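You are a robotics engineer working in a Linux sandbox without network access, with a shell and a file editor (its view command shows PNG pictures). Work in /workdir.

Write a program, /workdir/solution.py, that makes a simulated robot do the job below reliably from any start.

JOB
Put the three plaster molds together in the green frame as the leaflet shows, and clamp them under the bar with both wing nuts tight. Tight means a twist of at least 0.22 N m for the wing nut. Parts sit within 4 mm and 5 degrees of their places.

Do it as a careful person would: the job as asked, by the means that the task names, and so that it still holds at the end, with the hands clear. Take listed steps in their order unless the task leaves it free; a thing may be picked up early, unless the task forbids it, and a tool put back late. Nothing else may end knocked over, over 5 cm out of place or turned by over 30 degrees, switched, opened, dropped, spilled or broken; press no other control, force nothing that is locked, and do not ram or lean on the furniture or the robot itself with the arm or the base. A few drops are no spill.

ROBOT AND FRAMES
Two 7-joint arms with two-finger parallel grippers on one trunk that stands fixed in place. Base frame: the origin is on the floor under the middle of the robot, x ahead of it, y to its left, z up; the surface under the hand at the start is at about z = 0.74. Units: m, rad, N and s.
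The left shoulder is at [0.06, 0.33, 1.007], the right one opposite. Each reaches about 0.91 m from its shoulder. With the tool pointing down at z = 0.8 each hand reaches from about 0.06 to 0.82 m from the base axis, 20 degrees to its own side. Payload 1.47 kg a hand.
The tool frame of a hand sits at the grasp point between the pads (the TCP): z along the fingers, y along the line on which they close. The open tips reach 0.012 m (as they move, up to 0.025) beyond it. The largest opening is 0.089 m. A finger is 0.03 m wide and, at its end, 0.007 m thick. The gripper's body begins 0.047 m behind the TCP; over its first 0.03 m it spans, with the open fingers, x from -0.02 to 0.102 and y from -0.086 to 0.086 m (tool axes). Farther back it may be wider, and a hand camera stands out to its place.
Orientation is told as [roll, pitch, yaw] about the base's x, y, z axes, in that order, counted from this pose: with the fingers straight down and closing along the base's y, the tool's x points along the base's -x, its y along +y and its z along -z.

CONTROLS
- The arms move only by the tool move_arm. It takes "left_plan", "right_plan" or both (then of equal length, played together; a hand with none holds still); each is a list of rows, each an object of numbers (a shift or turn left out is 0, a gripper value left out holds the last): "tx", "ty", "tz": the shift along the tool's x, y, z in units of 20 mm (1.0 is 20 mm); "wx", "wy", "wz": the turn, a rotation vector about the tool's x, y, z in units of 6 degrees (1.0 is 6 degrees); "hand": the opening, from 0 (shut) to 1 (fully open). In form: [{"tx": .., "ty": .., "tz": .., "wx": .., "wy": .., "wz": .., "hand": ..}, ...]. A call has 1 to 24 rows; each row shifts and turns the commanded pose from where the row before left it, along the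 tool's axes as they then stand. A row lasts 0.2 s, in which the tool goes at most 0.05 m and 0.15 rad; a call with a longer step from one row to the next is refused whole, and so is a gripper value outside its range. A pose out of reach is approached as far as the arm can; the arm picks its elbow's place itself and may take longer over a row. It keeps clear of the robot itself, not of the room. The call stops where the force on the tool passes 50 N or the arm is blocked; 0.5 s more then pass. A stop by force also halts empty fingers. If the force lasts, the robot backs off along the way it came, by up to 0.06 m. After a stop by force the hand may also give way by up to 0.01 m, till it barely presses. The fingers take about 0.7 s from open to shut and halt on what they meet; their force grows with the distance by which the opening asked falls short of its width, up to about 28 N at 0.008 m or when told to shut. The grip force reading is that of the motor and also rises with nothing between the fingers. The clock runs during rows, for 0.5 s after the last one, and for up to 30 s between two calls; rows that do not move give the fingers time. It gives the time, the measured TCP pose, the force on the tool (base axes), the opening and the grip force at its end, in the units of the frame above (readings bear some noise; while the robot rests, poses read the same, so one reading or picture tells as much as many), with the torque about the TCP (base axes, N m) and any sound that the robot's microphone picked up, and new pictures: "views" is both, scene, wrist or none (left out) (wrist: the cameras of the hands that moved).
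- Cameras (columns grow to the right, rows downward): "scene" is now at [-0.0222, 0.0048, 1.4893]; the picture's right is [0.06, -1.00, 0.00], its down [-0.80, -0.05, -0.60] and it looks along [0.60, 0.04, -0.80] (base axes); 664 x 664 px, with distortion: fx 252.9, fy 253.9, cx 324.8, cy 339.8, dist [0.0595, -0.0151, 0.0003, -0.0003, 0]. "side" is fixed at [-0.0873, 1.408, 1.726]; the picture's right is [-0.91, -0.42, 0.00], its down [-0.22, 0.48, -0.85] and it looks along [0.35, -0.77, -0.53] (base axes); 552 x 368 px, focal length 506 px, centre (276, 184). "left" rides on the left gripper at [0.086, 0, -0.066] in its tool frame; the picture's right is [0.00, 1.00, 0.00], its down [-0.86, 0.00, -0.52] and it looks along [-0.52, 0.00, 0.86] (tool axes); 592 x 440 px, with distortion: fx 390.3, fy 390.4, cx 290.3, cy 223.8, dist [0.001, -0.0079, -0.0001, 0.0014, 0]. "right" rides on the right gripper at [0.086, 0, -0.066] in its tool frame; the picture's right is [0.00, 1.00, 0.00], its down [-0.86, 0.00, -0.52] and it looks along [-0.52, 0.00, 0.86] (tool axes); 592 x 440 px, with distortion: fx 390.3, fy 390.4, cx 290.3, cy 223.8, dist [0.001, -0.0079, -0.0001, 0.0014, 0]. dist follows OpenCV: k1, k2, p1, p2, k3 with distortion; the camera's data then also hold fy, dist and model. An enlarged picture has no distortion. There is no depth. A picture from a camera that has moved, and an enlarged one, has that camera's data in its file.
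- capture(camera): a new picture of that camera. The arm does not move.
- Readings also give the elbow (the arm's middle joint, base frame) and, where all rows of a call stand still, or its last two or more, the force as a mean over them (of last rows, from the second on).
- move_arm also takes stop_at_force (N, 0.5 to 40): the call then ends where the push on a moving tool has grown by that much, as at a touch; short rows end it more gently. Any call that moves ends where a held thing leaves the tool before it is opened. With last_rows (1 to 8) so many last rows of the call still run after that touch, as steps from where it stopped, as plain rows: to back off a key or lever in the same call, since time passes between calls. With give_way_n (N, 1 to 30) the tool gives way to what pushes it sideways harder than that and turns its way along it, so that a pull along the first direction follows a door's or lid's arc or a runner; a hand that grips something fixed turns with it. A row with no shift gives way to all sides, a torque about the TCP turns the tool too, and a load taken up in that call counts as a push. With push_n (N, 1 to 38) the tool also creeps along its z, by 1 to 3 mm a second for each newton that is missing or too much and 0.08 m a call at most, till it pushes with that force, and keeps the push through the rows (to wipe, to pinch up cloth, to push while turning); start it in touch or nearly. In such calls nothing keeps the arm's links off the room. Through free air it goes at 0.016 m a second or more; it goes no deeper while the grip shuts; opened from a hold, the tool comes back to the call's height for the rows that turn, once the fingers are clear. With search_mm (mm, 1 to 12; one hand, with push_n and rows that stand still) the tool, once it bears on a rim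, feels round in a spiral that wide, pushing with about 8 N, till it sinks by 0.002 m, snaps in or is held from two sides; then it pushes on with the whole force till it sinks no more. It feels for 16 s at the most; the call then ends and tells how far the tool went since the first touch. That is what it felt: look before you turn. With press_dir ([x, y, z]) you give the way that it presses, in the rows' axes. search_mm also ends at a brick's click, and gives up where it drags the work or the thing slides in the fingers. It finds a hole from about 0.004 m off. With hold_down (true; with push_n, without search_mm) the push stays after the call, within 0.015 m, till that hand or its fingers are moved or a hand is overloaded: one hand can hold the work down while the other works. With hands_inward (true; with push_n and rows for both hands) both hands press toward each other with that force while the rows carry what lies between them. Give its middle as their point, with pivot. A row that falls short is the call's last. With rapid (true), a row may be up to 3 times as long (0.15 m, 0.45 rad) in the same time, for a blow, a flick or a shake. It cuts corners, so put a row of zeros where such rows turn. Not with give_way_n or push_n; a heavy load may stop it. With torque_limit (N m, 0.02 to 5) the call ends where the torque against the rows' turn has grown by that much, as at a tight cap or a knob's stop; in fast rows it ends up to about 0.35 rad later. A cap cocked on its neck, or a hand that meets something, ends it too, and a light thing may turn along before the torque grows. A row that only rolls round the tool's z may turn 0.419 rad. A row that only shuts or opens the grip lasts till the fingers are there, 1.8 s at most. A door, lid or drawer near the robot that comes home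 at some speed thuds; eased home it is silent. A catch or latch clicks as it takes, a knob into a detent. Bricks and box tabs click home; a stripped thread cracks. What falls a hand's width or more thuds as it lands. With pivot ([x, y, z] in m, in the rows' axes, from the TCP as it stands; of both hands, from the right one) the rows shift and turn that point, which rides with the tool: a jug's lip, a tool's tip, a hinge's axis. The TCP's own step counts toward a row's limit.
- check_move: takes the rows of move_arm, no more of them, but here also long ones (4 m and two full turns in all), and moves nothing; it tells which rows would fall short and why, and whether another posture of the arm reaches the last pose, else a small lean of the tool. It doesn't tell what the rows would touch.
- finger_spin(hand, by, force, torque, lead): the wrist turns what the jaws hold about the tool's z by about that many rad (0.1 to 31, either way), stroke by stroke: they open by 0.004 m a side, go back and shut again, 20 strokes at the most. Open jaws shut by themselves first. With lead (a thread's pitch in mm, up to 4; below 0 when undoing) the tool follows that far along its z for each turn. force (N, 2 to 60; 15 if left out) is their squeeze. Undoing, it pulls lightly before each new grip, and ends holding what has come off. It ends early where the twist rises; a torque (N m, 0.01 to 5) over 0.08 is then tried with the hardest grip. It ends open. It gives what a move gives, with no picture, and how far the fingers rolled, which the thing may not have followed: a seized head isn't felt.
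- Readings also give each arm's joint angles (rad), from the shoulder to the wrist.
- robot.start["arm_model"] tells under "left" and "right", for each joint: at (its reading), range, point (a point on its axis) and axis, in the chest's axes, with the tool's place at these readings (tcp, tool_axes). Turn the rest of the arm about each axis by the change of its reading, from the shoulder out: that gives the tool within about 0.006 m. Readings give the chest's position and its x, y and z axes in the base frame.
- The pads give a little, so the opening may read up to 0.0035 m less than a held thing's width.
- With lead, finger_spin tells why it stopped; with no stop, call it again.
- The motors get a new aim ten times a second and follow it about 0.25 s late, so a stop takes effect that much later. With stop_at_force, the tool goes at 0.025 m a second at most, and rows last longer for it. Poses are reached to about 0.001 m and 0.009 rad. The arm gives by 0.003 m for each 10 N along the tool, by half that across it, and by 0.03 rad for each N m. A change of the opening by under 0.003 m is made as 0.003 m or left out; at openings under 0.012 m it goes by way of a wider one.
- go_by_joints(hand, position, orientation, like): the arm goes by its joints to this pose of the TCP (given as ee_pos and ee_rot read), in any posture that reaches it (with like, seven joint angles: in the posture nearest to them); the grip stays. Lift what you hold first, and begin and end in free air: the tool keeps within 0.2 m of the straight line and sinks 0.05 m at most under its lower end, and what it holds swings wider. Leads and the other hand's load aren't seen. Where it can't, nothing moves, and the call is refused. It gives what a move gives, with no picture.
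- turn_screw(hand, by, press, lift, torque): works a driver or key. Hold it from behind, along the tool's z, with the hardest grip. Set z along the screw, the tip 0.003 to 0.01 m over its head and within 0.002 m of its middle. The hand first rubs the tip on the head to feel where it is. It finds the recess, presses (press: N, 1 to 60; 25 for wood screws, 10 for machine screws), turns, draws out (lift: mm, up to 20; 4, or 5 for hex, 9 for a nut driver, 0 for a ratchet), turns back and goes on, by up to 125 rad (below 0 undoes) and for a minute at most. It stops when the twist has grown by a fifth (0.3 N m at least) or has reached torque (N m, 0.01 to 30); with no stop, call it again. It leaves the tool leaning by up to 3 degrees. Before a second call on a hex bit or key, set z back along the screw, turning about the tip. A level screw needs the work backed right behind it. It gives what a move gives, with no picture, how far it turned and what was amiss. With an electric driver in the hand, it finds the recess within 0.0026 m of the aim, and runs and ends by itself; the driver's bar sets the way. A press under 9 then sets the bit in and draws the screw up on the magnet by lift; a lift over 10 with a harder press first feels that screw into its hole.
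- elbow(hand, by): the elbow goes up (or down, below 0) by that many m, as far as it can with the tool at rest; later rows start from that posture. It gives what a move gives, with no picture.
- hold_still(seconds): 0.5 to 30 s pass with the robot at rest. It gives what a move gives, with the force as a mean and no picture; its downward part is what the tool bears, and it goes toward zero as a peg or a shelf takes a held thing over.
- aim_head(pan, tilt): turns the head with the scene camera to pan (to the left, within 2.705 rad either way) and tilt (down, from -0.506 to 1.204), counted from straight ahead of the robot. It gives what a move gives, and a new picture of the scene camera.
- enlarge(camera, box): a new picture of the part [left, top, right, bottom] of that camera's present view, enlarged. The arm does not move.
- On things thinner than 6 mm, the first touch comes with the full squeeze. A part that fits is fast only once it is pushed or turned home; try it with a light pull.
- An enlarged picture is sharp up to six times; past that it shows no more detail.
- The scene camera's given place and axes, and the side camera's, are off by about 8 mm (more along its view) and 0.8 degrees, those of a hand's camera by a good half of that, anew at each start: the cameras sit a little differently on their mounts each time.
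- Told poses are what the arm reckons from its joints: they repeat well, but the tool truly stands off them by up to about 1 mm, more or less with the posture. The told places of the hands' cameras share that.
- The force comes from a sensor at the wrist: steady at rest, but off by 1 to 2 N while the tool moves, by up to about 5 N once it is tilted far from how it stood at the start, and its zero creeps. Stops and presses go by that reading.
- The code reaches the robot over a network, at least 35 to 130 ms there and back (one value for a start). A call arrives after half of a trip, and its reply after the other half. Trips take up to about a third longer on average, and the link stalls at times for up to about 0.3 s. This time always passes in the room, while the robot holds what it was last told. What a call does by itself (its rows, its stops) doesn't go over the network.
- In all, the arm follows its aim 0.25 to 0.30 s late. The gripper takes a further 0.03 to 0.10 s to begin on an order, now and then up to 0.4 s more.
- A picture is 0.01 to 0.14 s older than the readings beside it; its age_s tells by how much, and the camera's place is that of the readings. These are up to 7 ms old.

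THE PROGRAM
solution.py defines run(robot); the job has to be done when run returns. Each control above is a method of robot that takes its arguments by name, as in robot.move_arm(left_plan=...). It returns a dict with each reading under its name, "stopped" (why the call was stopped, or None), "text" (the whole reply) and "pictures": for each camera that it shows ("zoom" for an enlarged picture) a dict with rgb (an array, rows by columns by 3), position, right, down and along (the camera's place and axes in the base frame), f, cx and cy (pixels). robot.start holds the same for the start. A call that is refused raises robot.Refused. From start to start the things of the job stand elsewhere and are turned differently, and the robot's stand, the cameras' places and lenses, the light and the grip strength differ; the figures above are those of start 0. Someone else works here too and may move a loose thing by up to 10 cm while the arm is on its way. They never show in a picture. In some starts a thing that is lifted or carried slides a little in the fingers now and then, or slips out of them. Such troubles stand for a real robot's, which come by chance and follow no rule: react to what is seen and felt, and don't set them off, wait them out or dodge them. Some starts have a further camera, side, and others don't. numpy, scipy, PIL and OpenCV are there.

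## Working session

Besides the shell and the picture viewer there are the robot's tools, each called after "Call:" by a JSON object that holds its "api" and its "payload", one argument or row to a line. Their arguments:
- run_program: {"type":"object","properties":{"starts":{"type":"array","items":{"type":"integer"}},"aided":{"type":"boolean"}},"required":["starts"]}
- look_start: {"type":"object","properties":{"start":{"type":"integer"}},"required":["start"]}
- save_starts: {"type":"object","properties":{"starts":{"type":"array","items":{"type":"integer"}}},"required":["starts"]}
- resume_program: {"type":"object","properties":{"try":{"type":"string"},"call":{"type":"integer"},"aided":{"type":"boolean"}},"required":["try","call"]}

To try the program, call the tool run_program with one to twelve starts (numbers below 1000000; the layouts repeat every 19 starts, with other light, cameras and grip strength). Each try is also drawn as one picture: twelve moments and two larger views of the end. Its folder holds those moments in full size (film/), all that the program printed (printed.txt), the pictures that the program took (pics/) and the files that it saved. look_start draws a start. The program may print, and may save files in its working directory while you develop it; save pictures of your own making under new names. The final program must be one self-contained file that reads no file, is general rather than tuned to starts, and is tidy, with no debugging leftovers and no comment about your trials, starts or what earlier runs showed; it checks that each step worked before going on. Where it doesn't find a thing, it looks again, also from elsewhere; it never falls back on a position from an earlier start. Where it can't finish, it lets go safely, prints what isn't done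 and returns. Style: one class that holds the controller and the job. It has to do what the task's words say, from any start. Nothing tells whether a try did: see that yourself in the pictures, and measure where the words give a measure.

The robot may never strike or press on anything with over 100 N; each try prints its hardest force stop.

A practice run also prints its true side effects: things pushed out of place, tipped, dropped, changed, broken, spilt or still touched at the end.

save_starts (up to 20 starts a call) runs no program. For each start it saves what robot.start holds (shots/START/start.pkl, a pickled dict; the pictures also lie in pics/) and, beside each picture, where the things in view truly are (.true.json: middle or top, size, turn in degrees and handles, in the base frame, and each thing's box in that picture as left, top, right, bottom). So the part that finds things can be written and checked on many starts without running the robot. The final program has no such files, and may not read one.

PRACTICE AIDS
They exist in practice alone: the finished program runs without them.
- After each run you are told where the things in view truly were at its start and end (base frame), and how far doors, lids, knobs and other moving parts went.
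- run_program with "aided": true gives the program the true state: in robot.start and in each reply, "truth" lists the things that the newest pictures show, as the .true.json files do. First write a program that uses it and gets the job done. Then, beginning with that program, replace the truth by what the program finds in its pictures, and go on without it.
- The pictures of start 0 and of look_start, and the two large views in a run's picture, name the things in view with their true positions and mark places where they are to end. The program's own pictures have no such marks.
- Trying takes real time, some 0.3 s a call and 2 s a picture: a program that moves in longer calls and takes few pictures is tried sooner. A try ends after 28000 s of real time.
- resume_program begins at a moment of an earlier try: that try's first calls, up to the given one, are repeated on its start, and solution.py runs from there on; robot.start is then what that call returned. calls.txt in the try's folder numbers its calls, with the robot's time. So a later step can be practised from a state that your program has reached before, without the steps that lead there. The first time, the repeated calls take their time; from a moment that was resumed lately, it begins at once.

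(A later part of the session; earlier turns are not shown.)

```bash
cd /workdir/dev; cat job.py
```

```text
from geo import *
from parts import *
from vis import *
from kin import *
from plan import *
# ---------------------------------------------------------------- the job

FULL_OPENING, PITCH = 0.0888, 1.25 * MM
CAMERA = shift(0.086, 0, -0.066) @ turn("y", -31.1) @ turn("z", 90)
SURVEY = ((-0.03, 0.0, 0.45, 45, 55), (-0.03, 0.33, 0.42, 90, 80), (0.03, 0.33, 0.42, 180, 90),
          (-0.06, 0.08, 0.44, 180, 88), (-0.05, 0.05, 0.38, 270, 60), (-0.12, 0.30, 0.42, 270, 78))
INSPECTION = ((0, 0, 0.32, 70, 62), (0, 0, 0.33, 180, 88), (0, 0, 0.32, 280, 65))
RESTING = stiffness([4, 4, 2, 3, 3, 4])
SETTLED = stiffness([1, 1, 0.6, 0.7, 0.7, 1])


class MoldAssembly:
    """Finds the parts, sets them in the frame in the leaflet's order, and tightens the nuts."""

    def __init__(self, robot):
        self.robot, self.reply = robot, robot.start
        chest = pose(np.array(self.reply["chest axes"]).T, self.reply["chest position"])
        self.chains = {hand: arm_chain(self.reply["arm_model"][hand], chest) for hand in SIDE}
        self.aims = {hand: self.tool(hand) for hand in SIDE}
        self.mounts = {hand: np.eye(4) for hand in SIDE}
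        self.scene, self.clutter, self.frame, self.board = [], [], None, None
        self.busy, self.load = None, None

    # ------------------------------------------------------------ moving

    def tool(self, hand):
        rotation = Rotation.from_euler("xyz", self.reply[hand + "_ee_rot"]).as_matrix()
        return pose(rotation, self.reply[hand + "_ee_pos"]) @ TOOL_DOWN

    def opening(self, hand):
        return self.reply[hand + "_gripper_width"]

    def site(self, *left_out):
        return make_site(but(self.scene, *left_out) + self.clutter)

    def send(self, hand, rows, **options):
        """Plays rows; gives whether nothing stopped them."""
        for first in range(0, len(rows), 24):
            self.reply = self.robot.move_arm(**{hand + "_plan": rows[first:first + 24]}, **options)
            if self.reply["stopped"]:
                LOG("  stop", self.reply["stopped"], np.round(self.reply[hand + "_contact_force"], 1), np.round(self.reply[hand + "_ft_torque"], 3))  #DBG
                self.aims[hand] = self.tool(hand)
                return False
        return True

    def drive(self, hand, poses, **options):
        """Moves through the poses; gives whether the hand came to the last one."""
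        if not self.send(hand, rows_of(self.aims[hand], poses) + [{}], **options):
            return False
        distance, angle = apart(self.tool(hand), poses[-1])
        if distance > 0.0012 or angle > 0.5: LOG("  off", round(distance * 1000, 1), round(angle, 2), [k for k in self.reply if "reach" in k or "clear" in k])  #DBG
        self.aims[hand] = poses[-1] if distance < 0.002 and angle < 1 else self.tool(hand)
        return distance < 0.005 and angle < 2

    def feel(self, hand, goal, force=6.0, slow=0.008):
        """Moves straight to the goal, gently over the last stretch; gives whether it met nothing."""
        way = goal[:3, 3] - self.aims[hand][:3, 3]
        near = shift(*-unit(way) * min(slow, np.linalg.norm(way))) @ goal
        poses = glide(self.aims[hand], near) + glide(near, goal, step=0.0015)
        return self.drive(hand, poses, stop_at_force=force)

    def grip(self, hand, width):
        self.send(hand, [{"hand": float(np.clip(width / FULL_OPENING, 0, 1))}])

    def envelope(self, hand):
        """Points, in the tool's frame, on the hand and on what it holds."""
        points = hand_skin(round(self.opening(hand), 3))
        if self.load is None:
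            return points
        return np.r_[points, moved(self.load.seat, self.load.item.body.points)]

    def travel(self, hand, goal, close=False):
        """Goes to a pose over whatever lies between: well over it, or close and feeling its way."""
        if self.busy not in (None, hand):
            self.park()
        self.busy, site = hand, self.site(*[self.load.item] if self.load else [])
        top, margin = (site.tight, 0.002) if close else (np.maximum(site.wide, 65), 0.02)
        for _ in range(2):
            joints = np.array(self.reply[hand + "_joint angles"])
            poses = passage(top, margin, self.chains[hand], joints, self.aims[hand], goal, self.envelope(hand))
            if self.drive(hand, poses, **{"stop_at_force": 8} if close else {}):
                return True
            if self.reply["stopped"]:
                break
        return False

    def above(self, hand, tool, margin):
        """The tool pose, raised till the hand and its load are a margin clear of everything."""
        site = self.site(*[self.load.item] if self.load else [])
        return shift(z=max(0.0, depth_in(site.easy, carried(tool, self.envelope(hand))) + margin)) @ tool

    def withdraw(self, hand, distance):
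        """Leaves a grasp the way the fingers came."""
        start = self.aims[hand]
        near = backed_off(start, min(0.012, distance / 2))
        return self.drive(hand, glide(start, near, step=0.005) + glide(near, backed_off(start, distance), step=0.02))

    def park(self):
        if self.busy:
            self.travel(self.busy, shift(0.27, 0.45 * SIDE[self.busy], 1.12) @ turn("z", 180) @ TOOL_DOWN)
            self.busy = None

    # ------------------------------------------------------------ looking

    def view(self, hand):
        picture = self.robot.capture(camera=hand)["pictures"][hand]
        view = make_view(picture, hand, self.tool(hand), self.opening(hand))
        view.pose = view.told @ self.mounts[hand]
        if self.load:
            self.load.item.pose = self.tool(hand) @ self.load.seat
        return view

    def tour(self, hand, centre, stations):
        """Views of the table around a centre, each from as near to its station as the arm can get."""
        views, chain = [], self.chains[hand]
        self.grip(hand, FULL_OPENING)
        for x, y, distance, yaw, slope in stations:
            eye = (shift(centre[0] + x, centre[1] + SIDE[hand] * y, BOARD) @ turn("z", SIDE[hand] * yaw + 90)
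                   @ turn("x", 90 + slope) @ shift(z=-distance))
            tool = self.above(hand, eye @ inverse(CAMERA), 0.03)
            inward = unit((chain.points[0] + (0.4, 0, 0) - tool[:3, 3]) * (1, 1, 0))
            tools = np.array([shift(*step * inward) @ tool for step in np.arange(0, 0.16, 0.03)])
            reachable = postures(chain, tools)[1] > 0
            if reachable.any() and self.travel(hand, tools[reachable.argmax()]):
                views.append(self.view(hand))
        return views

    def overview(self):
        """A view from the head that shows the frame, and where that lies."""
        for pan, tilt in ((0, 0.93), (0.4, 0.8), (-0.4, 0.8), (0, 0.6)):
            self.reply = self.robot.aim_head(pan=pan, tilt=tilt)
            view = make_view(self.reply["pictures"]["scene"])
            cells = patch_of([view], "green", [])
            if cells is not None:
                return view, cells.mean(0)
        raise RuntimeError("the frame is nowhere to be seen")

    def survey(self):
        """Looks the whole table over with both hands."""
        self.park()
        overview, centre = self.overview()
        views = [view for hand in SIDE for view in self.tour(hand, centre, SURVEY)]
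        if not self.scene:
            self.scene, self.clutter = find_setting(views, overview, self.mounts), find_rag(views)
            if not self.scene:
                raise RuntimeError("the hands' cameras don't show the frame")
            self.frame, self.board = self.scene[:2]
            find_parts(views, self.scene, on_table(self.board))
            loose = [(item, RESTING) for item in self.scene if item.kind in ("foot", "half", "collar")]
            adjust(views, loose + [(self.frame, FLAT)], self.scene, (5, 4, 3), 0.5, self.mounts)
            LOG("mounts", {h: (to_twist(m) * 1000).round(1) for h, m in self.mounts.items()})  #DBG
            for item in self.scene: LOG("   ", show(item))  #DBG
        else:
            self.revise(views, on_table(self.board))

    def revise(self, views, allowed):
        """Follows what the views still show, forgets what they don't, and adds what is lacking."""
        if not follow_frame(views, self.frame, self.scene):
            found = find_by_colour(views, "frame", [])
            if found:
                set_pose(self.frame, found.pose)
                adjust(views, [(self.frame, FLAT)], self.scene, (16, 12, 9, 7, 5, 4))
        for item in self.parts():
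            fit = refined(views, item.kind, item.pose, but(self.scene, item), RESTING)
            LOG("  revise", show(fit))  #DBG
            if fit.rating.length > 4 * item.body.radius and not self.is_covered(item):
                item.pose = fit.pose
                if fit.rating.edges < 0.42 or fit.rating.colour < 0.3:
                    self.forget(item)
        if lacking(self.scene, ["bar"]):
            bar = find_by_colour(views, "bar", self.scene)
            bar = bar and refined(views, "bar", bar.pose, self.scene)
            self.scene += [bar] if bar and bar.rating.edges > 0.45 else []
        count = len(self.scene)  #DBG
        find_parts(views, self.scene, allowed)
        for item in self.scene[count:]: LOG("  found", show(item))  #DBG
        self.take_stock()

    def look_for(self, spot):
        """Looks around a spot where something is amiss, and farther if a part is still lacking."""
        LOG("look for", spot.round(3), lacking(self.scene, KINDS))  #DBG
        hand = "left" if spot[1] > 0 else "right"
        near = np.linalg.norm(MAP[..., :2] - spot[:2], axis=2) < 0.2
        self.revise(self.tour(hand, spot, INSPECTION), on_table(self.board) & near)
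        if lacking(self.scene, KINDS):
            self.survey()

    def glance(self, hand, item, stiff, nudges=()):
        """Fits a part, the frame and the part's neighbours to a new picture; gives whether it shows
        the part and the frame."""
        view = self.view(hand)
        frame_seen = follow_frame([view], self.frame, self.scene)
        before = item.pose  #DBG
        rating = follow_thing(view, item, self.scene, stiff, nudges)
        LOG("  glance", show(item), "e%.2f c%.2f l%.2f" % (rating.edges, rating.colour, rating.length), "moved", (offset_of(item.pose, before) * np.repeat([1000, 57.3], 3)).round(1))  #DBG
        near = [other for other in but(self.parts(), item)
                if apart(other.pose, item.pose)[0] < 0.1 and not self.is_covered(other)]
        adjust([view], [(other, SETTLED) for other in near], self.scene, (7, 5, 4, 3))
        SAVE(view, self.scene)  #DBG
        return frame_seen and rating.edges > 0.4

    # ------------------------------------------------------------ keeping stock

    def parts(self):
        return [item for item in self.scene if item.kind in GRASPS]

    def forget(self, item):
        LOG("  forget", show(item))  #DBG
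        self.scene = but(self.scene, item)
        self.frame.riders = but(self.frame.riders, item)

    def misfit(self, item, slot):
        """How far a part is off a slot: sideways (m), in height (m) and in angle (degrees)."""
        offset = inverse(self.frame.pose @ slot) @ item.pose
        if item.kind == "nut":
            return np.hypot(*offset[:2, 3]), abs(offset[2, 3] + 0.004) / 3, lean_of(offset @ TOOL_DOWN) / 3
        angle = min(apart(offset, spin)[1] for spin in KINDS[item.kind].spins)
        return np.hypot(*offset[:2, 3]), abs(offset[2, 3]), angle

    def sits_in(self, item, slot):
        return (np.array(self.misfit(item, slot)) < (0.0033, 0.0022, 3.0)).all()

    def take_stock(self):
        """Notes which parts sit in their places, and so ride with the frame."""
        self.frame.riders = [item for kind, places in STEPS.values() for item in self.parts()
                             if item.kind == kind and any(self.sits_in(item, slot) for slot in places)]

    def is_covered(self, item):
        """Whether a part in its place has another one on it."""
        offsets = [inverse(item.pose) @ other.pose for other in self.frame.riders]
        return len(but(self.frame.riders, item)) < len(offsets) and any(
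            offset[2, 3] > 0.015 and abs(offset[0, 3]) < max(0.04, item.body.high[0]) for offset in offsets)

    def open_slots(self):
        """The leaflet's steps that aren't done, each with its kind and its empty slots."""
        steps = [(name, kind, [slot for slot in places if not any(
            item.kind == kind and self.sits_in(item, slot) for item in self.frame.riders)])
                 for name, (kind, places) in STEPS.items()]
        return [step for step in steps if step[2]]

    def goal_in(self, kind, slot):
        """Where a part belongs: in a mold, that goes by how the mold's other parts sit in the pocket."""
        offsets = [np.zeros(6)]
        if kind in ("half", "collar"):
            offsets = [offset_of(item.pose, self.frame.pose @ place @ spin)
                       for other, places in STEPS.values() for place in places if place[0, 3] == slot[0, 3]
                       for item in self.frame.riders for spin in KINDS[other].spins
                       if item.kind == other and apart(item.pose, self.frame.pose @ place @ spin)[1] < 90
                       and self.sits_in(item, place)] or offsets
        return nudged(self.frame.pose @ slot, np.mean(offsets, axis=0) * (1, 1, 0, 0, 0, 1))

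    # ------------------------------------------------------------ choosing

    def prospects(self, item):
        """The site around a part, and the holds that can take it there."""
        site, grasps = self.site(item), GRASPS[item.kind] + (pinches(item) if item.kind == "nut" else [])
        return site, holds_at(site, self.chains, item.pose, by_either_hand(grasps))

    def choose(self, kind, places):
        """The best next move towards filling one of the slots; None if there is none."""
        spins = [turn("z", a) for a in range(0, 360, 90)] if kind == "nut" else KINDS[kind].spins
        goals = [self.goal_in(kind, slot) @ spin for slot in places for spin in spins]
        loose = but(self.parts(), *self.frame.riders)
        options = [(item, *self.prospects(item)) for item in loose if item.kind == kind]
        for thorough in (False, True):
            moves = []
            for item, site, holds in options:
                move = (move_on(site, self.chains, free_spots(site, item), item, holds, goals) if thorough
                        else move_to_goal(site, self.chains, item, holds, goals))
                if move:
                    move.item, move.slot = item, None
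                    if move.final:
                        move.slot = min(places, key=lambda slot: apart(self.frame.pose @ slot, move.target)[0])
                    moves.append(move)
            best = min(moves, key=lambda move: move.cost, default=None)
            if best and (thorough or best.cost < EASY):
                return best
        return self.make_way([item for item, _, _ in options], goals, loose)

    def make_way(self, wanted, goals, loose):
        """A move that takes aside the loose part nearest to the wanted ones or to their goals."""
        spots = [item.pose for item in wanted] + goals

        def nearness(other):
            return min(apart(other.pose, spot)[0] or 0.08 for spot in spots)

        for item in sorted(loose, key=nearness):
            if nearness(item) > 0.13:
                break
            site, holds = self.prospects(item)
            away = [(spot, cost) for spot, cost in free_spots(site, item)
                    if all(np.linalg.norm(spot - other[:2, 3]) > 0.1 for other in spots)]
            move = move_aside(site, self.chains, away, item, holds)
            if move:
                move.item, move.slot = item, None
                return move
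        return None

    # ------------------------------------------------------------ handling

    def reach_for(self, item, hold):
        """Takes a close look at a part and closes the fingers on it; gives whether they hold it."""
        hand, known = hold.hand, item.pose
        self.grip(hand, hold.width + 0.014)
        if not self.travel(hand, self.above(hand, item.pose @ hold.tool @ shift(z=-0.085), 0.01)):
            return False
        if not self.glance(hand, item, RESTING) or not alike(item.kind, known, item.pose, 0.012, 12):
            return False
        site, tool = self.site(item), item.pose @ hold.tool
        depths = {gap: depth_in(site.tight, carried(tool, hand_skin(hold.width, gap))) for gap in (0.007, 0.005, GAP)}
        LOG("  depths", {k: round(1000 * v, 1) for k, v in depths.items()})  #DBG
        if depths[GAP] > 0.002:
            return False
        gap = next(gap for gap, depth in depths.items() if depth < depths[GAP] + MM or depth < -0.003)
        self.grip(hand, hold.width + 2 * gap)
        if not self.travel(hand, backed_off(tool, 0.045), close=True):
            return False
        if depths[GAP] > -0.003 and item.kind == "nut":
            self.feel(hand, backed_off(tool, -0.003), 3.0, 0.012)
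            extension = finger_tip(hold.width) - finger_tip(hold.width + 2 * gap)
            LOG("  floor at", round(1000 * (self.tool(hand)[2, 3] - tool[2, 3]), 1), round(extension * 1000, 1))  #DBG
            self.drive(hand, [backed_off(self.aims[hand], extension * -tool[2, 2] + 0.5 * MM)])
        else:
            self.feel(hand, tool)
        if apart(self.tool(hand), tool)[0] < 0.004:
            self.grip(hand, 0.0)
            LOG("  width", self.opening(hand), hold.width)  #DBG
            if self.is_holding(hand, hold.width, 0.004 + 0.006 * hold.rough):
                return True
            self.grip(hand, hold.width + 2 * gap)
        self.withdraw(hand, 0.06)
        return False

    def is_holding(self, hand, width, slack=0.006):
        return abs(self.opening(hand) - width) < slack and self.opening(hand) > 0.0015

    def let_go(self, hand):
        """Opens the fingers as far as there is room, and withdraws."""
        site, width = self.site(self.load.item), round(self.opening(hand), 3)
        roomy = depth_in(site.easy, carried(self.tool(hand), hand_skin(width))) < 0
        self.load.item.pose, self.load = self.tool(hand) @ self.load.seat, None
        self.grip(hand, width + (0.016 if roomy else 0.008))
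        self.withdraw(hand, 0.05)

    def check_load(self, hand):
        """Sees how the part sits in the fingers; gives whether it is still there."""
        load, tool = self.load, self.tool(hand)
        if not self.is_holding(hand, load.width):
            return False
        tips = tool @ shift(z=finger_tip(load.width) - 0.008)
        nudges = [tips @ nudge @ inverse(tips) for nudge in (shift(z=0.008), turn("y", 14), turn("y", -14))]
        seen = self.glance(hand, load.item, stiffness([5, 1, 5, 0.5, 8, 0.5], tool[:3, :3]), nudges)
        if seen:
            load.seat = inverse(tool) @ load.item.pose
        return seen

    def set_down(self, hand, target):
        """Lowers the load on to the board and lets it go; gives whether it came to that."""
        if not self.travel(hand, self.above(hand, shift(z=0.025) @ target @ inverse(self.load.seat), 0.012)):
            return False
        if not self.is_holding(hand, self.load.width):
            return False
        self.check_load(hand)
        self.feel(hand, shift(z=-0.006) @ target @ inverse(self.load.seat), 3.0, 0.018)
        LOG("  down at", (1000 * (self.tool(hand) @ self.load.seat - target)[:3, 3]).round(1))  #DBG
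        self.let_go(hand)
        return True

    def insert(self, hand, move):
        """Seats the load in its slot, and leaves the fingers on it; gives whether it went home."""
        kind, spin = move.item.kind, inverse(self.goal_in(move.item.kind, move.slot)) @ move.target

        def tool_at(x=0.0, y=0.0, z=0.0):
            return self.goal_in(kind, move.slot) @ shift(x, y, z) @ spin @ inverse(self.load.seat)

        lead, aside = 0.036 if kind == "bar" else 0.011, 0.004 * (kind == "half")
        if not self.travel(hand, self.above(hand, tool_at(0, aside, lead), 0.012)):
            return False
        for x, y in np.array([(0, 0), (0, 0), (1, 0), (-1, 0), (0, 1), (0, -1)]) * MM:
            for _ in range(3):
                if not self.check_load(hand):
                    return False
                distance, angle = apart(self.tool(hand), tool_at(0, aside, lead))
                if distance < 0.004 and angle < 1.5:
                    break
                if depth_in(self.site(move.item).top, carried(tool_at(), hand_skin(self.load.width))) > MM:
                    return False
                level = tool_at(0, aside, lead)
                self.feel(hand, shift(z=max(0.0, self.aims[hand][2, 3] - level[2, 3])) @ level, slow=0.0)
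                self.feel(hand, level, slow=0.0)
            self.feel(hand, tool_at(x, y + 0.1 * aside, lead - 0.003), slow=0.0)
            LOG("  poised", (offset_of(self.tool(hand), tool_at(x, y + 0.1 * aside, lead - 0.003)) * np.repeat([1000, 57.3], 3)).round(2))  #DBG
            for force in (4.0,) if kind == "nut" else (6.0, 10.0):
                self.feel(hand, tool_at(x, y + 0.1 * aside, -0.004), force, 0.012)
                height = self.tool(hand)[2, 3] - tool_at()[2, 3]
                LOG("  height", (offset_of(self.tool(hand), tool_at()) * np.repeat([1000, 57.3], 3)).round(2))  #DBG
                if height < (0.002 if kind == "nut" else 0.0012):
                    break
            if height < 0.0022 and (kind != "nut" or self.start_thread(hand)):
                return True
            self.drive(hand, glide(self.aims[hand], shift(z=max(lead - height, 0.005)) @ self.aims[hand], step=0.005))
        return False

    def carry_out(self, move):
        """Takes a part to its slot or to a spot on the board, and sees how it lies there."""
        hand, item = move.hold.hand, move.item
        LOG("MOVE", show(item), hand, "final" if move.final else "park", round(move.cost, 1), "w", move.hold.width, "lean", round(lean_of(item.pose @ move.hold.tool)), round(lean_of(move.target @ move.hold.tool)), "to", move.target[:3, 3].round(3), "t", self.reply["t"])  #DBG
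        if not self.reach_for(item, move.hold):
            return self.look_for(item.pose[:3, 3])
        origin = item.pose
        self.load = Record(item=item, seat=inverse(move.hold.tool), width=round(self.opening(hand), 3))
        self.drive(hand, glide(self.aims[hand], shift(z=0.015) @ self.aims[hand], step=0.005))
        if move.final and self.insert(hand, move):
            if item.kind == "nut":
                self.run_down(hand, item, 8)
            self.let_go(hand)
        elif not self.is_holding(hand, self.load.width) or not self.set_down(
                hand, origin if move.final else move.target):
            return self.recover(hand)
        if not move.final:
            item.pose = move.rest
        if not (self.travel(hand, self.above(hand, self.aims[hand] @ shift(z=-0.03), 0.01))
                and self.glance(hand, item, RESTING)):
            self.look_for(item.pose[:3, 3])
        self.take_stock()
        if move.final: LOG("  misfit", (np.array(self.misfit(item, move.slot)) * (1000, 1000, 1)).round(2))  #DBG
        return None

    def recover(self, hand):
        """After a carry that went wrong: sets down what is still held, and looks where it is."""
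        item, spot = self.load.item, self.tool(hand)[:3, 3]
        if self.is_holding(hand, self.load.width):
            self.feel(hand, shift(z=TABLE - spot[2]) @ self.aims[hand], 4.0)
            self.let_go(hand)
        self.load = None
        self.forget(item)
        self.look_for(spot)

    # ------------------------------------------------------------ screwing

    def roll(self, hand, degrees, pace, **options):
        """Turns the tool about its own axis, so many degrees a row; gives whether nothing stopped it."""
        count = int(abs(degrees) / pace) + 1
        goal = self.aims[hand] @ turn("z", degrees)
        if not self.send(hand, [{"wz": degrees / count / 6}] * count, **options):
            return False
        self.aims[hand] = goal
        return True

    def stroke_left(self, hand):
        """How far (degrees) the wrist can still turn a nut clockwise."""
        return 100 - np.degrees(self.chains[hand].sense * self.reply[hand + "_joint angles"][6])

    def start_thread(self, hand):
        """Turns a nut on to its stud under a light push; gives whether it then bears a pull."""
        self.roll(hand, 180, 12, push_n=4)
        self.aims[hand] = start = self.tool(hand)
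        caught = not self.feel(hand, shift(z=0.004) @ start, 3.0)
        LOG("  thread", caught, (1000 * (self.tool(hand) - start)[:3, 3]).round(1), self.stroke_left(hand))  #DBG
        if caught:
            self.drive(hand, [start])
        else:
            self.roll(hand, -180, 20)
        return caught

    def regrip(self, hand):
        """Lets go of a nut's wings and takes them again half a turn back."""
        self.grip(hand, 0.058)
        self.drive(hand, [self.aims[hand] @ shift(z=PITCH / 2)])
        self.roll(hand, -180, 23)
        self.grip(hand, 0.0)
        LOG("  regrip", self.opening(hand), np.round(self.reply[hand + "_contact_force"], 1), np.round(self.reply[hand + "_ft_torque"], 3), round(self.tool(hand)[2, 3], 4))  #DBG

    def run_down(self, hand, nut, half_turns):
        for _ in range(half_turns):
            self.regrip(hand)
            if not self.roll(hand, 180, 20, torque_limit=0.1):
                break
        self.load.seat = self.load.seat @ shift()

    def twist(self, hand, torque):
        """Turns the nut in the fingers until it resists with the torque; gives the degrees it went."""
        turned = 0.0
        for _ in range(40):
            if self.stroke_left(hand) < 40:
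                self.regrip(hand)
            start, rest = self.tool(hand), self.reply[hand + "_ft_torque"][2]
            free = self.roll(hand, 30, 3, torque_limit=torque)
            turned += apart(start, self.tool(hand))[1]
            LOG("  twist", round(turned, 1), rest, self.reply[hand + "_ft_torque"][2], self.opening(hand))  #DBG
            if not free or abs(self.reply[hand + "_ft_torque"][2]) > torque:
                break
        return turned

    def tighten(self):
        nuts = [item for item in self.frame.riders if item.kind == "nut"]
        for torque in (0.08, 0.2, 0.32, 0.32):
            for nut in nuts:
                site = self.site(nut)
                holds = holds_at(site, self.chains, nut.pose, by_either_hand(GRASPS["nut"][:2]))
                LOG("TIGHTEN", show(nut), torque)  #DBG
                if not holds or not self.reach_for(nut, holds[0]):
                    raise RuntimeError("a nut can't be gripped")
                hand = holds[0].hand
                self.load = Record(item=nut, seat=inverse(holds[0].tool), width=0.004)
                self.twist(hand, torque)
                self.let_go(hand)
            nuts.reverse()

    # ------------------------------------------------------------ the whole

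    def assemble(self):
        fresh = True
        for _ in range(70):
            steps = self.open_slots()
            if not steps:
                return
            move = self.choose(*steps[0][1:])
            if move:
                self.carry_out(move)
            elif fresh:
                raise RuntimeError("no way was found to go on with the " + steps[0][0])
            else:
                self.survey()
            fresh = move is None
        raise RuntimeError("too many tries")

    def run(self):
        try:
            for hand in SIDE:
                self.drive(hand, glide(self.aims[hand], shift(z=1.12 - self.aims[hand][2, 3]) @ self.aims[hand]))
                self.busy = hand
                self.park()
            self.survey()
            self.assemble()
            self.tighten()
            print("The molds are together and clamped.")
        except (RuntimeError, self.robot.Refused) as trouble:
            print("Not done:", trouble)
        self.park()


def run(robot):
    MoldAssembly(robot).run()
```

```bash
cd /workdir/dev; cat data.py dbg.py build.py py; cat /tmp/b.py /tmp/c.py /tmp/p.py; ls /workdir /workdir/runs
```

```text
import sys,json,glob,pickle,time
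sys.path.insert(0,'/workdir/dev')
from vis import *
from kin import *
from PIL import Image
cv2.setNumThreads(1)
np.set_printoptions(suppress=True,precision=2,linewidth=160)
CAM=pose(Rotation.from_matrix(np.array([[0,1,0],[-0.8561,0,-0.5167],[-0.5167,0,0.8561]]).T).as_matrix(),(0.086,0,-0.066))
def load(f,width=0.0888):
    j=json.load(open(f[:-4]+'.json')); j['rgb']=np.array(Image.open(f).convert('RGB'))
    hand='left' if 'left' in f else 'right' if 'right' in f else None
    told=pose(Rotation.from_matrix(np.c_[j['right'],j['down'],j['along']]).as_matrix(),j['position'])
    v=make_view(j,hand,told@inverse(CAM),width); v.name=f; return v
RUNS={int(d.split('start')[1]):d for d in glob.glob('/workdir/runs/01[012]_start*')}
def survey(s): return [load(f) for f in sorted(glob.glob(RUNS[s]+'/pics/*.png')) if '/000_' not in f and 'scene' not in f]
KIND={'mold frame':'frame','clamp bar':'bar','mold foot':'foot','mold half':'half','mold collar':'collar','wing nut':'nut'}
def truth(s):
    th={}
    for c in ['scene','left','right','side']:
        try: d=json.load(open(f'/workdir/shots/{s%19}/pics/000_{c}.true.json'))
        except: continue
        for t in d['things']: th[(t['name'],tuple(t['centre']))]=t
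    out=[(KIND[t['name']],np.array(t['centre']),t['yaw'],t['tilt']) for t in th.values() if t['name'] in KIND]
    bar=[o for o in out if o[0]=='bar'][0]
    return [o for o in out if o[0]!='frame']+[('frame',bar[1]+(0.12,0,-0.009),-90,0)]
def overlay(v,things,sc=1,col=(255,0,0)):
    im=cv2.resize(np.clip(v.image,0,255).astype(np.uint8),None,fx=sc,fy=sc,interpolation=cv2.INTER_CUBIC)
    for t in things:
        for u in (edges_in(v,t,things)[1]+0.5)*sc-0.5:
            cv2.circle(im,(int(u[0]*16),int(u[1]*16)),10,col,-1,cv2.LINE_AA,4)
    return im
def tile(ims,out,cols=4,maxw=1900):
    h=max(i.shape[0] for i in ims); w=max(i.shape[1] for i in ims)
    ims=[np.pad(i,((0,h-i.shape[0]),(0,w-i.shape[1]),(0,0))) for i in ims]
    while len(ims)%cols: ims.append(ims[0]*0)
    M=Image.fromarray(np.vstack([np.hstack(ims[i:i+cols]) for i in range(0,len(ims),cols)]))
    if M.width>maxw: M=M.resize((maxw,int(M.height*maxw/M.width)),Image.LANCZOS)
    M.save(out)
def crop(v,things,p,r=0.05,size=300,dots=True):
    u=project(v,np.array(p))[0]; d=np.linalg.norm(v.pose[:3,3]-p); rp=v.f*r/d; sc=size/2/rp
    A=np.array([[sc,0,size/2-sc*u[0]],[0,sc,size/2-sc*u[1]]]); im=cv2.warpAffine(np.clip(v.image,0,255).astype(np.uint8),A,(size,size),flags=cv2.INTER_CUBIC)
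    for t in things if dots else ():
        for q in edges_in(v,t,things)[1]@A[:,:2].T+A[:,2]:
            cv2.circle(im,(int(q[0]*16),int(q[1]*16)),12,(255,0,0),-1,cv2.LINE_AA,4)
    return im
def show(t): return f"{t.kind:6} {t.pose[:3,3]*1000} yaw {np.degrees(np.arctan2(t.pose[1,0],t.pose[0,0])):.1f} up {t.pose[2,:3]} tilt {np.degrees(np.arccos(np.clip(t.pose[2,2],-1,1))):.1f}"
import builtins
builtins.LOG=lambda *a: None
builtins.SAVE=lambda *a: None
builtins.show=show
import re
def glances(run):
    """(name, view, scene, subject, log line) for the saved glances of a run."""
    pics=[(f[:-5]+'.png',json.load(open(f))) for f in glob.glob(run+'/pics/*.json') if re.search(r'_(left|right)\.json',f)]
    pics.sort(key=lambda p:int(p[0].split('/')[-1].split('_')[0]))
    L=open(run+'/log.txt').read().split('\n'); out={}; k=0
    for i,l in enumerate(L):
        if l.startswith('  saved'):
            n=l.split()[1]; told,vp,fp,th=pickle.load(open(f'{run}/{n}.pkl','rb'))
            while np.linalg.norm(np.array(pics[k][1]['position'])-told[:3,3])>1e-4: k+=1
            line=[x for x in L[max(0,i-4):i] if x.startswith('  glance')][-1]; p=np.array(eval(re.search(r'\[.*?\]',line).group()))/1000
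            out[n]=Record(file=pics[k][0],vp=vp,fp=fp,th=th,subject=int(np.argmin([np.linalg.norm(q[:3,3]-p) for _,q in th])),line=line); k+=1
    return out
def open_glance(g,width=0.06):
    v=load(g.file,width); v.pose=g.vp; v.fingers[0].pose=g.fp
    sc=[thing(k,p) for k,p in g.th]
    return v,sc,sc[g.subject]
_log = open("log.txt", "w")
_n = [0]
def LOG(*a): print(*a, file=_log, flush=True)
def show(t):
    r = getattr(t, "rating", None)
    return "%s %s yaw %.1f tilt %.1f" % (t.kind, (t.pose[:3, 3] * 1000).round(1).tolist(), heading(t.pose), np.degrees(np.arccos(np.clip(t.pose[2, 2], -1, 1)))) + (" R%.2f/%.2f/%.2f" % (r.edges, r.colour, r.length) if r else "")
def SAVE(view, scene):
    import pickle
    _n[0] += 1
    im = np.clip(view.image, 0, 255).astype(np.uint8).copy()
    for t in scene:
        for u in edges_in(view, t, scene)[1]:
            cv2.circle(im, (int(u[0] * 16), int(u[1] * 16)), 12, (255, 0, 0), -1, cv2.LINE_AA, 4)
    cv2.imwrite("g%03d.jpg" % _n[0], im[..., ::-1], [1, 88])
    pickle.dump((view.told, view.pose, view.fingers[0].pose, [(t.kind, t.pose) for t in scene]), open("g%03d.pkl" % _n[0], "wb"))
    LOG("  saved g%03d" % _n[0])
np.set_printoptions(suppress=True, linewidth=200)
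import sys,re
final='final' in sys.argv
extra=[a for a in sys.argv[1:] if a.endswith('.py')]
out=[]
for f in ['geo.py','parts.py','vis.py','kin.py','plan.py','job.py']+([] if final else ['dbg.py'])+extra:
    t=open('/workdir/dev/'+f).read()
    t=re.sub(r'^from (geo|kin|vis|parts|plan|job) import \*\n','',t,flags=re.M)
    if final: t=re.sub(r'^.*#DBG\n','',t,flags=re.M)
    out.append(t.strip('\n'))
open('/workdir/solution.py','w').write('\n\n\n'.join(out)+'\n')
#!/bin/bash
export OMP_NUM_THREADS=1 OPENBLAS_NUM_THREADS=1 PYTHONPATH=/workdir/dev:$PYTHONPATH
exec python "$@"
from data import *
G=glances('/workdir/runs/013_start1'); ims=[]
for n in sys.argv[1:]:
    v,sc,it=open_glance(G[n]); print(n,G[n].file,G[n].line[:120])
    ims+=[crop(v,sc,it.pose[:3,3],0.055,600,False),crop(v,sc,it.pose[:3,3],0.055,600)]
tile(ims,'/tmp/a.png',4,1900)
from data import *
import vis
G=glances('/workdir/runs/013_start1')
Z={'foot':(763,773,751),'half':(785,812,773),'collar':(764,853),'nut':(764,752,895),'bar':(761,874)}
res={}
for n,g in G.items():
    v,sc,it=open_glance(g)
    tcp=g.fp[:3,3]
    if np.linalg.norm(tcp-it.pose[:3,3])<0.06 or it.pose[2,2]<0.998: continue
    z=min(Z[it.kind],key=lambda z:abs(z-1000*it.pose[2,3]))
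    if abs(z-1000*it.pose[2,3])>3.5 or (it.kind=='nut' and z==895): continue
    raw=np.array(Image.open(g.file).convert('RGB')); j=json.load(open(g.file[:-4]+'.json'))
    row=[]
    for gam in (1,1.5,2.2,3):
        j['rgb']=(255*(raw/255.0)**gam).astype(np.float32)
        w=make_view(j,v.hand,g.fp,0.066); w.pose=g.vp
        t=thing(it.kind,it.pose); adjust([w],[(t,stiffness([9,9,9,3,3,4]))],but(sc,it),(5,4,4,3,3))
        f=thing('frame',sc[0].pose); adjust([w],[(f,stiffness([3,3,3,.15,.15,1]))],sc[1:],(5,4,4,3,3))
        row+=[1000*t.pose[2,3]-z, 1000*f.pose[2,3]-752 if rate([w],f,sc[1:]).length>1.2 else np.nan]
    res.setdefault((v.hand,it.kind,z),[]).append(row)
for k in sorted(res): r=np.array(res[k]); print(k,len(r),'part',np.nanmean(r,0)[::2],'sd',r.std(0)[::2],'frame',np.nanmean(r,0)[1::2])
from data import *
from plan import *
def chains_of(s):
    st=pickle.load(open(f'/workdir/shots/{s%19}/start.pkl','rb'))
    chest=pose(np.array(st['chest axes']).T,st['chest position'])
    return {h:arm_chain(st['arm_model'][h],chest) for h in SIDE}
lean=lambda t: round(np.degrees(np.arccos(np.clip(-t[2,2],-1,1))))
for s in (list(map(int,sys.argv[1:])) or sorted(RUNS,key=lambda s:s%19)):
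    m,vp,th=pickle.load(open(f'/tmp/scene{s}.pkl','rb')); scene=[thing(k,p) for k,p in th]; chains=chains_of(s)
    frame=scene[0]; board=[t for t in scene if t.kind=='board'][0]; board.pose=frame.pose@shift(0,-0.06,0); board.pose[2,3]=BOARD
    done=set(); out=[]; T0=time.time()
    for name,(kind,sl) in STEPS.items():
        sl=list(sl); n=0
        while sl and n<8:
            n+=1; t0=time.time()
            goals=[frame.pose@x@sp for x in sl for sp in (KINDS[kind].spins if kind!='nut' else [turn('z',a) for a in range(0,360,90)])]
            opts=[]
            cand=[t for t in scene if t.kind==kind and id(t) not in done]
            pre=[]
            for it in cand:
                site=make_site(scene,it); holds=holds_at(site,chains,it.pose,by_either_hand(GRASPS[kind]+(pinches(it) if kind=='nut' else [])))
                mv=best_move(site,chains,[h for h in holds if h.final],goals,np.zeros(len(goals)))
                if mv: mv.final=True; opts.append((mv,it))
                pre.append((it,site,holds))
            if not opts or min(o[0].cost for o in opts)>7:
                for it,site,holds in pre:
                    sp=free_spots(site,it)
                    mv=move_on(site,chains,sp,it,holds,goals)
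                    if not mv and kind=='nut':
                        mv=move_aside(site,chains,sp,it,holds)
                        if mv: mv.cost+=20
                    if mv: opts.append((mv,it))
            if not opts: out.append(f'FAIL {name} {[(t.pose[:3,3].round(2).tolist(),len(h)) for t,_,h in pre]}'); break
            mv,it=min(opts,key=lambda o:o[0].cost)
            a,b=it.pose@mv.hold.tool,mv.target@mv.hold.tool
            out.append(f'{kind[0]}{mv.hold.hand[0]}{"" if mv.final else "*"}{mv.cost:.1f}'+(f'[{lean(a)}>{lean(b)} w{mv.hold.width*1000:.0f}]' if lean(a)+lean(b)>25 or not mv.final or mv.hold.width>0.06 else '')+(f'({time.time()-t0:.0f}s)' if time.time()-t0>8 else ''))
            it.pose=mv.target
            if mv.final:
                done.add(id(it)); sl.pop(int(np.argmin([np.linalg.norm((frame.pose@x)[:3,3]-it.pose[:3,3]) for x in sl])))
            elif kind=='nut' and it.pose[2,2]>0.8:
                it.pose=set_on(it.body,turn('z',np.degrees(np.arctan2(it.pose[1,0],it.pose[0,0]))),*it.pose[:2,3],BOARD)
            elif kind=='nut' and mv.cost>20:
                it.pose=set_on(it.body,turn('z',np.degrees(np.arctan2(it.pose[1,0],it.pose[0,0])))@turn('x',119),*it.pose[:2,3],BOARD)
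    print(s,f'L{s%19} {time.time()-T0:.0f}s',' '.join(out),flush=True)
/workdir:
dev
dump.py
pics
runs
shots
solution.py
start0

/workdir/runs:
002_start0
003_start0
004_start0
005_start0
006_start17
007_start17
008_start17
009_start1
010_start19
010_start8
011_start20
011_start21
011_start22
011_start23
011_start24
011_start25
011_start26
011_start28
011_start29
012_start30
012_start31
012_start32
012_start33
012_start34
012_start35
012_start36
012_start37
013_start1
```

```bash
cd /workdir/runs/013_start1; wc -l log.txt; grep -v "saved\|  frame" log.txt | cut -c1-210 | head -130
```

```text
1639 log.txt
  off 1.2 0.25 []
  off 1.4 0.58 []
  off 1.2 0.27 []
  off 1.4 0.33 []
mounts {'left': array([  0.3,  -2.3,  -5.3,   4.5,  -4.3, -13.2]), 'right': array([ 2.2, -4.4,  2.9,  4.7, -1.2, -5.5])}
    board [449.9, -53.1, 752.0] yaw -90.0 tilt 0.0
    leaflet [683.6, -60.8, 741.0] yaw -76.9 tilt 0.0
    bar [389.5, -51.3, 761.6] yaw -90.0 tilt 0.1
    collar [590.6, -474.4, 760.1] yaw 167.6 tilt 8.7 R0.85/0.90/2.48
    collar [379.5, -452.1, 763.4] yaw 167.7 tilt 13.0 R0.85/0.95/2.25
    collar [484.6, -386.7, 765.6] yaw 86.1 tilt 0.9 R0.86/0.87/2.00
    foot [564.4, 284.0, 763.2] yaw 89.9 tilt 0.5 R0.69/1.00/4.09
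    foot [320.6, 321.0, 763.4] yaw 72.0 tilt 0.5 R0.73/1.00/3.49
    foot [449.7, 284.0, 763.3] yaw 90.0 tilt 0.4 R0.69/1.00/3.27
    half [642.8, -308.5, 774.2] yaw 0.2 tilt 0.8 R0.77/0.90/3.05
    half [449.6, 189.0, 785.7] yaw -90.4 tilt 0.1 R0.74/0.98/2.45
    half [295.6, -216.2, 786.5] yaw -35.2 tilt 0.2 R0.76/0.94/3.54
    half [349.9, 203.8, 785.5] yaw 98.5 tilt 0.1 R0.78/0.99/2.45
    half [550.2, 192.2, 785.5] yaw -131.6 tilt 0.1 R0.72/0.93/2.95
    half [430.0, -271.3, 786.4] yaw -173.8 tilt 0.1 R0.76/0.95/2.85
    nut [318.0, -80.5, 760.4] yaw -172.4 tilt 120.2 R0.71/0.88/1.31
    nut [263.8, 166.1, 752.0] yaw 112.9 tilt 1.2 R0.70/0.69/1.07
MOVE foot [564.4, 284.0, 763.2] yaw 89.9 tilt 0.5 R0.69/1.00/4.09 left final 1.5 w 0.052000000000000005 lean 0 0 to [ 0.51  -0.051  0.773] t 75.8
  off 1.5 0.21 []
  glance foot [564.6, 284.4, 763.7] yaw 90.0 tilt 0.6 R0.69/1.00/4.09 e0.96 c1.00 l0.79 moved [ 0.2  0.4  0.5 -0.5  0.7  0.1]
  depths {0.007: np.float32(-7.6), 0.005: np.float32(-7.6), 0.003: np.float32(-7.6)}
  width 0.0521 0.052000000000000005
  off 1.6 0.32 []
  glance foot [508.0, -53.4, 790.0] yaw 89.7 tilt 0.5 R0.69/1.00/4.09 e0.92 c1.00 l0.66 moved [-1.  -0.6 -0.4 -0.1  0.4 -0.2]
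  off 1.4 0.37 []
  off 1.4 0.37 []
  glance foot [510.8, -51.7, 784.1] yaw 89.8 tilt 0.6 R0.69/1.00/4.09 e0.93 c1.00 l0.69 moved [ 0.6 -0.3 -0.3 -0.2 -0.   0. ]
  off 1.6 0.46 []
  poised [ 0.   -1.62  0.09 -0.41  0.01 -0.22]
  stop stopped in row 9 (left hand): the force on the tool changed by as much as was asked; the commanded pose now lies on the row's line, as far along as the tool got [-0.2  0.3 -0.1] [0.01 0.02 0.01]
  height [-0.48 -1.31  0.99 -0.24  0.01 -0.04]
  glance foot [510.7, -51.5, 773.7] yaw 90.0 tilt 0.5 R0.69/1.00/4.09 e0.95 c1.00 l0.79 moved [ 0.3 -0.1 -0.1 -0.1 -0.1  0.1]
  misfit [1.   0.97 0.51]
MOVE foot [449.7, 284.0, 763.3] yaw 90.0 tilt 0.4 R0.69/1.00/3.27 left final 2.9 w 0.052000000000000005 lean 0 0 to [0.51  0.037 0.773] t 135.2
  off 1.3 0.24 []
  glance foot [449.3, 284.1, 763.4] yaw 90.0 tilt 0.4 R0.69/1.00/3.27 e0.96 c1.00 l0.80 moved [-0.4  0.1  0.1 -0.4  0.2 -0. ]
  depths {0.007: np.float32(-7.2), 0.005: np.float32(-7.2), 0.003: np.float32(-7.2)}
  off 1.2 0.24 []
  width 0.0521 0.052000000000000005
  off 1.9 0.24 []
  stop stopped in row 5 (left hand): the held thing left the tool; the commanded pose is now the measured one [ 0.1 -0.2 -0.1] [0.04 0.03 0.  ]
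  forget foot [449.3, 284.1, 763.4] yaw 90.0 tilt 0.4 R0.69/1.00/3.27
look for [0.479 0.249 0.884] ['foot']
  revise bar [389.1, -51.3, 762.0] yaw -90.2 tilt 1.7 R0.75/0.52/0.94
  revise collar [590.6, -474.4, 760.1] yaw 167.6 tilt 8.7 R0.00/0.00/0.00
  revise collar [379.5, -452.1, 763.4] yaw 167.7 tilt 13.0 R0.00/0.00/0.00
  revise collar [484.6, -386.7, 765.6] yaw 86.1 tilt 0.9 R0.00/0.00/0.00
  revise foot [509.6, -52.4, 774.5] yaw 89.9 tilt 0.6 R0.00/0.00/0.00
  revise foot [320.2, 320.6, 763.2] yaw 72.2 tilt 0.5 R0.82/1.00/2.25
  revise half [642.8, -308.5, 774.2] yaw 0.2 tilt 0.8 R0.00/0.00/0.00
  revise half [449.6, 188.7, 785.7] yaw -90.0 tilt 0.1 R0.78/0.98/1.70
  revise half [295.6, -216.2, 786.5] yaw -35.2 tilt 0.2 R0.00/0.00/0.00
  revise half [349.8, 203.6, 785.5] yaw 98.8 tilt 0.0 R0.74/0.97/2.10
  revise half [550.2, 191.6, 785.9] yaw -131.5 tilt 0.2 R0.75/0.92/2.12
  revise half [430.0, -271.3, 786.4] yaw -173.8 tilt 0.1 R0.00/0.00/0.00
  revise nut [318.0, -80.5, 760.4] yaw -172.4 tilt 120.2 R0.00/0.00/0.00
  revise nut [264.2, 165.9, 752.8] yaw 112.3 tilt 1.3 R0.59/0.55/0.48
  found foot [490.0, 291.8, 763.1] yaw 77.0 tilt 0.3 R0.80/1.00/2.50
MOVE foot [490.0, 291.8, 763.1] yaw 77.0 tilt 0.3 R0.80/1.00/2.50 left final 2.8 w 0.052000000000000005 lean 0 0 to [0.509 0.036 0.773] t 171.1
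  glance foot [489.8, 292.5, 763.1] yaw 77.0 tilt 0.4 R0.80/1.00/2.50 e0.97 c1.00 l0.79 moved [-0.1  0.7 -0.   0.3  0.4  0. ]
  depths {0.007: np.float32(-6.9), 0.005: np.float32(-6.9), 0.003: np.float32(-6.9)}
  width 0.0521 0.052000000000000005
  glance foot [508.4, 35.7, 837.5] yaw 89.8 tilt 0.4 R0.80/1.00/2.50 e0.88 c0.99 l0.51 moved [-0.9 -0.8 -0.2 -0.   0.5  0. ]
  off 1.2 0.3 []
  glance foot [510.2, 37.2, 784.6] yaw 89.9 tilt 0.6 R0.80/1.00/2.50 e0.86 c1.00 l0.51 moved [ 0.2 -0.   0.2 -0.   0.   0. ]
  poised [ 0.68  0.27  0.69 -0.02 -0.06 -0.22]
  stop stopped in row 10 (left hand): the force on the tool changed by as much as was asked; the commanded pose now lies on the row's line, as far along as the tool got [-0.3  0.1  0.5] [-0.01  0.04  0.  ]
  height [ 0.58  0.06  0.99 -0.02  0.05 -0.22]
  glance foot [510.3, 36.9, 773.5] yaw 90.0 tilt 0.5 R0.80/1.00/2.50 e0.96 c1.00 l0.74 moved [ 0.  -0.1 -1.  -0.3  0.2  0.1]
  misfit [0.83 0.67 0.4 ]
MOVE foot [320.2, 320.6, 763.2] yaw 72.2 tilt 0.5 R0.73/1.00/3.49 left final 3.5 w 0.052000000000000005 lean 15 15 to [ 0.51  -0.139  0.773] t 209.2
  glance foot [320.1, 321.3, 763.2] yaw 72.1 tilt 0.6 R0.73/1.00/3.49 e0.95 c1.00 l0.79 moved [-0.1  0.7 -0.   0.4  0.1 -0.1]
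  depths {0.007: np.float32(-9.9), 0.005: np.float32(-9.9), 0.003: np.float32(-9.9)}
  width 0.0521 0.052000000000000005
  stop stopped in row 4 (left hand): the held thing left the tool; the commanded pose is now the measured one [-0.2  0.5  0. ] [-0.07  0.    0.02]
  forget foot [320.1, 321.3, 763.2] yaw 72.1 tilt 0.6 R0.73/1.00/3.49
look for [0.342 0.299 0.87 ] ['foot']
  revise bar [390.1, -51.5, 762.6] yaw -89.8 tilt 0.7 R0.78/0.56/0.78
  revise collar [590.6, -474.4, 760.1] yaw 167.6 tilt 8.7 R0.00/0.00/0.00
  revise collar [379.5, -452.1, 763.4] yaw 167.7 tilt 13.0 R0.00/0.00/0.00
  revise collar [484.6, -386.7, 765.6] yaw 86.1 tilt 0.9 R0.00/0.00/0.00
  revise foot [511.7, -53.1, 773.0] yaw 89.9 tilt 0.5 R0.00/0.00/0.00
  revise half [642.8, -308.5, 774.2] yaw 0.2 tilt 0.8 R0.00/0.00/0.00
  revise half [449.5, 188.5, 786.0] yaw -90.0 tilt 0.2 R0.77/0.93/2.37
  revise half [295.6, -216.2, 786.5] yaw -35.2 tilt 0.2 R0.00/0.00/0.00
  revise half [349.7, 203.3, 785.7] yaw 99.0 tilt 0.1 R0.77/0.97/1.74
  revise half [550.0, 191.6, 785.7] yaw -130.8 tilt 1.0 R0.64/0.71/0.37
  revise half [430.0, -271.3, 786.4] yaw -173.8 tilt 0.1 R0.00/0.00/0.00
  revise nut [318.0, -80.5, 760.4] yaw -172.4 tilt 120.2 R0.00/0.00/0.00
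  revise nut [263.7, 165.6, 752.5] yaw 112.9 tilt 2.2 R0.68/0.63/0.56
  revise foot [511.7, 35.8, 773.3] yaw 90.0 tilt 0.4 R0.00/0.00/0.00
  found foot [330.0, 315.5, 763.2] yaw 49.8 tilt 0.7 R0.81/1.00/2.52
MOVE foot [330.0, 315.5, 763.2] yaw 49.8 tilt 0.7 R0.81/1.00/2.52 left final 4.4 w 0.052000000000000005 lean 1 0 to [ 0.511 -0.14   0.773] t 243.1
  glance foot [329.9, 316.4, 763.0] yaw 49.9 tilt 0.5 R0.81/1.00/2.52 e0.95 c1.00 l0.80 moved [-0.1  0.8 -0.2  0.6  0.3  0.1]
  depths {0.007: np.float32(-6.5), 0.005: np.float32(-6.5), 0.003: np.float32(-6.6)}
  width 0.0521 0.052000000000000005
  glance foot [509.9, -140.9, 837.2] yaw 90.0 tilt 0.9 R0.81/1.00/2.52 e0.86 c0.99 l0.47 moved [-1.9 -0.5  0.4 -0.   0.8 -0.1]
  glance foot [511.0, -139.3, 783.3] yaw 90.1 tilt 0.1 R0.81/1.00/2.52 e0.89 c0.99 l0.47 moved [-0.  -0.  -0.1 -0.   0.1 -0. ]
  poised [ 0.87 -0.47 -0.23 -0.03 -0.07  0.24]
  stop stopped in row 8 (left hand): the force on the tool changed by as much as was asked; the commanded pose now lies on the row's line, as far along as the tool got [-0.7 -0.1  0.9] [-0.04  0.03  0.01]
  height [ 0.38 -0.57  1.77 -0.14  0.1   0.24]
  off 6.1 0.1 []
  height [ 0.38 -0.97  1.97  0.09 -0.02 -0.05]
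  off 6.0 0.42 []
  glance foot [510.2, -139.4, 773.5] yaw 90.0 tilt 0.4 R0.81/1.00/2.52 e0.97 c1.00 l0.74 moved [-0.3 -0.  -1.5 -0.3  0.3  0.2]
  misfit [0.94 0.45 0.45]
MOVE half [430.0, -271.3, 786.4] yaw -173.8 tilt 0.1 R0.76/0.95/2.85 right final 0.8 w 0.052000000000000005 lean 0 0 to [ 0.531 -0.139  0.812] t 284.3
  off 4.0 0.46 []
  glance half [430.7, -271.3, 787.2] yaw -173.7 tilt 0.1 R0.76/0.95/2.85 e0.88 c0.75 l0.62 moved [ 0.7  0.   0.8 -0.1  0.   0.1]
  depths {0.007: np.float32(-31.1), 0.005: np.float32(-31.1), 0.003: np.float32(-31.1)}
  width 0.0521 0.052000000000000005
  off 1.3 0.25 []
  off 1.4 0.4 []
  glance half [534.4, -141.5, 827.9] yaw -90.3 tilt 0.6 R0.76/0.95/2.85 e0.83 c0.99 l0.24 moved [-1.6 -0.8 -1.3 -0.1 -0.3 -0.1]
  off 1.4 0.43 []
  poised [ 0.69 -1.11  0.38 -0.12 -0.14 -0.39]
  stop stopped in row 7 (right hand): the force on the tool changed by as much as was asked; the commanded pose now lies on the row's line, as far along as the tool got [-0.3 -0.3  0. ] [-0.01 -0.02 -0.01]
  height [ 1.59 -0.71  4.98 -0.24 -0.14 -0.39]
  stop stopped in row 7 (right hand): the force on the tool changed by as much as was asked; the commanded pose now lies on the row's line, as far along as the tool got [-0.3  0.   0.2] [-0.02  0.02 -0.01]
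  height [ 1.59 -0.51  4.98 -0.24 -0.14  0.08]
  off 1.2 0.58 []
  glance half [532.4, -141.7, 824.4] yaw -90.0 tilt 0.2 R0.76/0.95/2.85 e0.86 c0.99 l0.24 moved [ 0.3 -0.1  0.5 -0.   0.1 -0.1]
  poised [-0.24 -0.3  -0.39  0.25 -0.11 -0.09]
  stop stopped in row 9 (right hand): the force on the tool changed by as much as was asked; the commanded pose now lies on the row's line, as far along as the tool got [-0.3  0.5  0.4] [-0.01 -0.04 -0.01]
  height [ 0.46  0.41  0.71  0.19 -0.05 -0.15]
```

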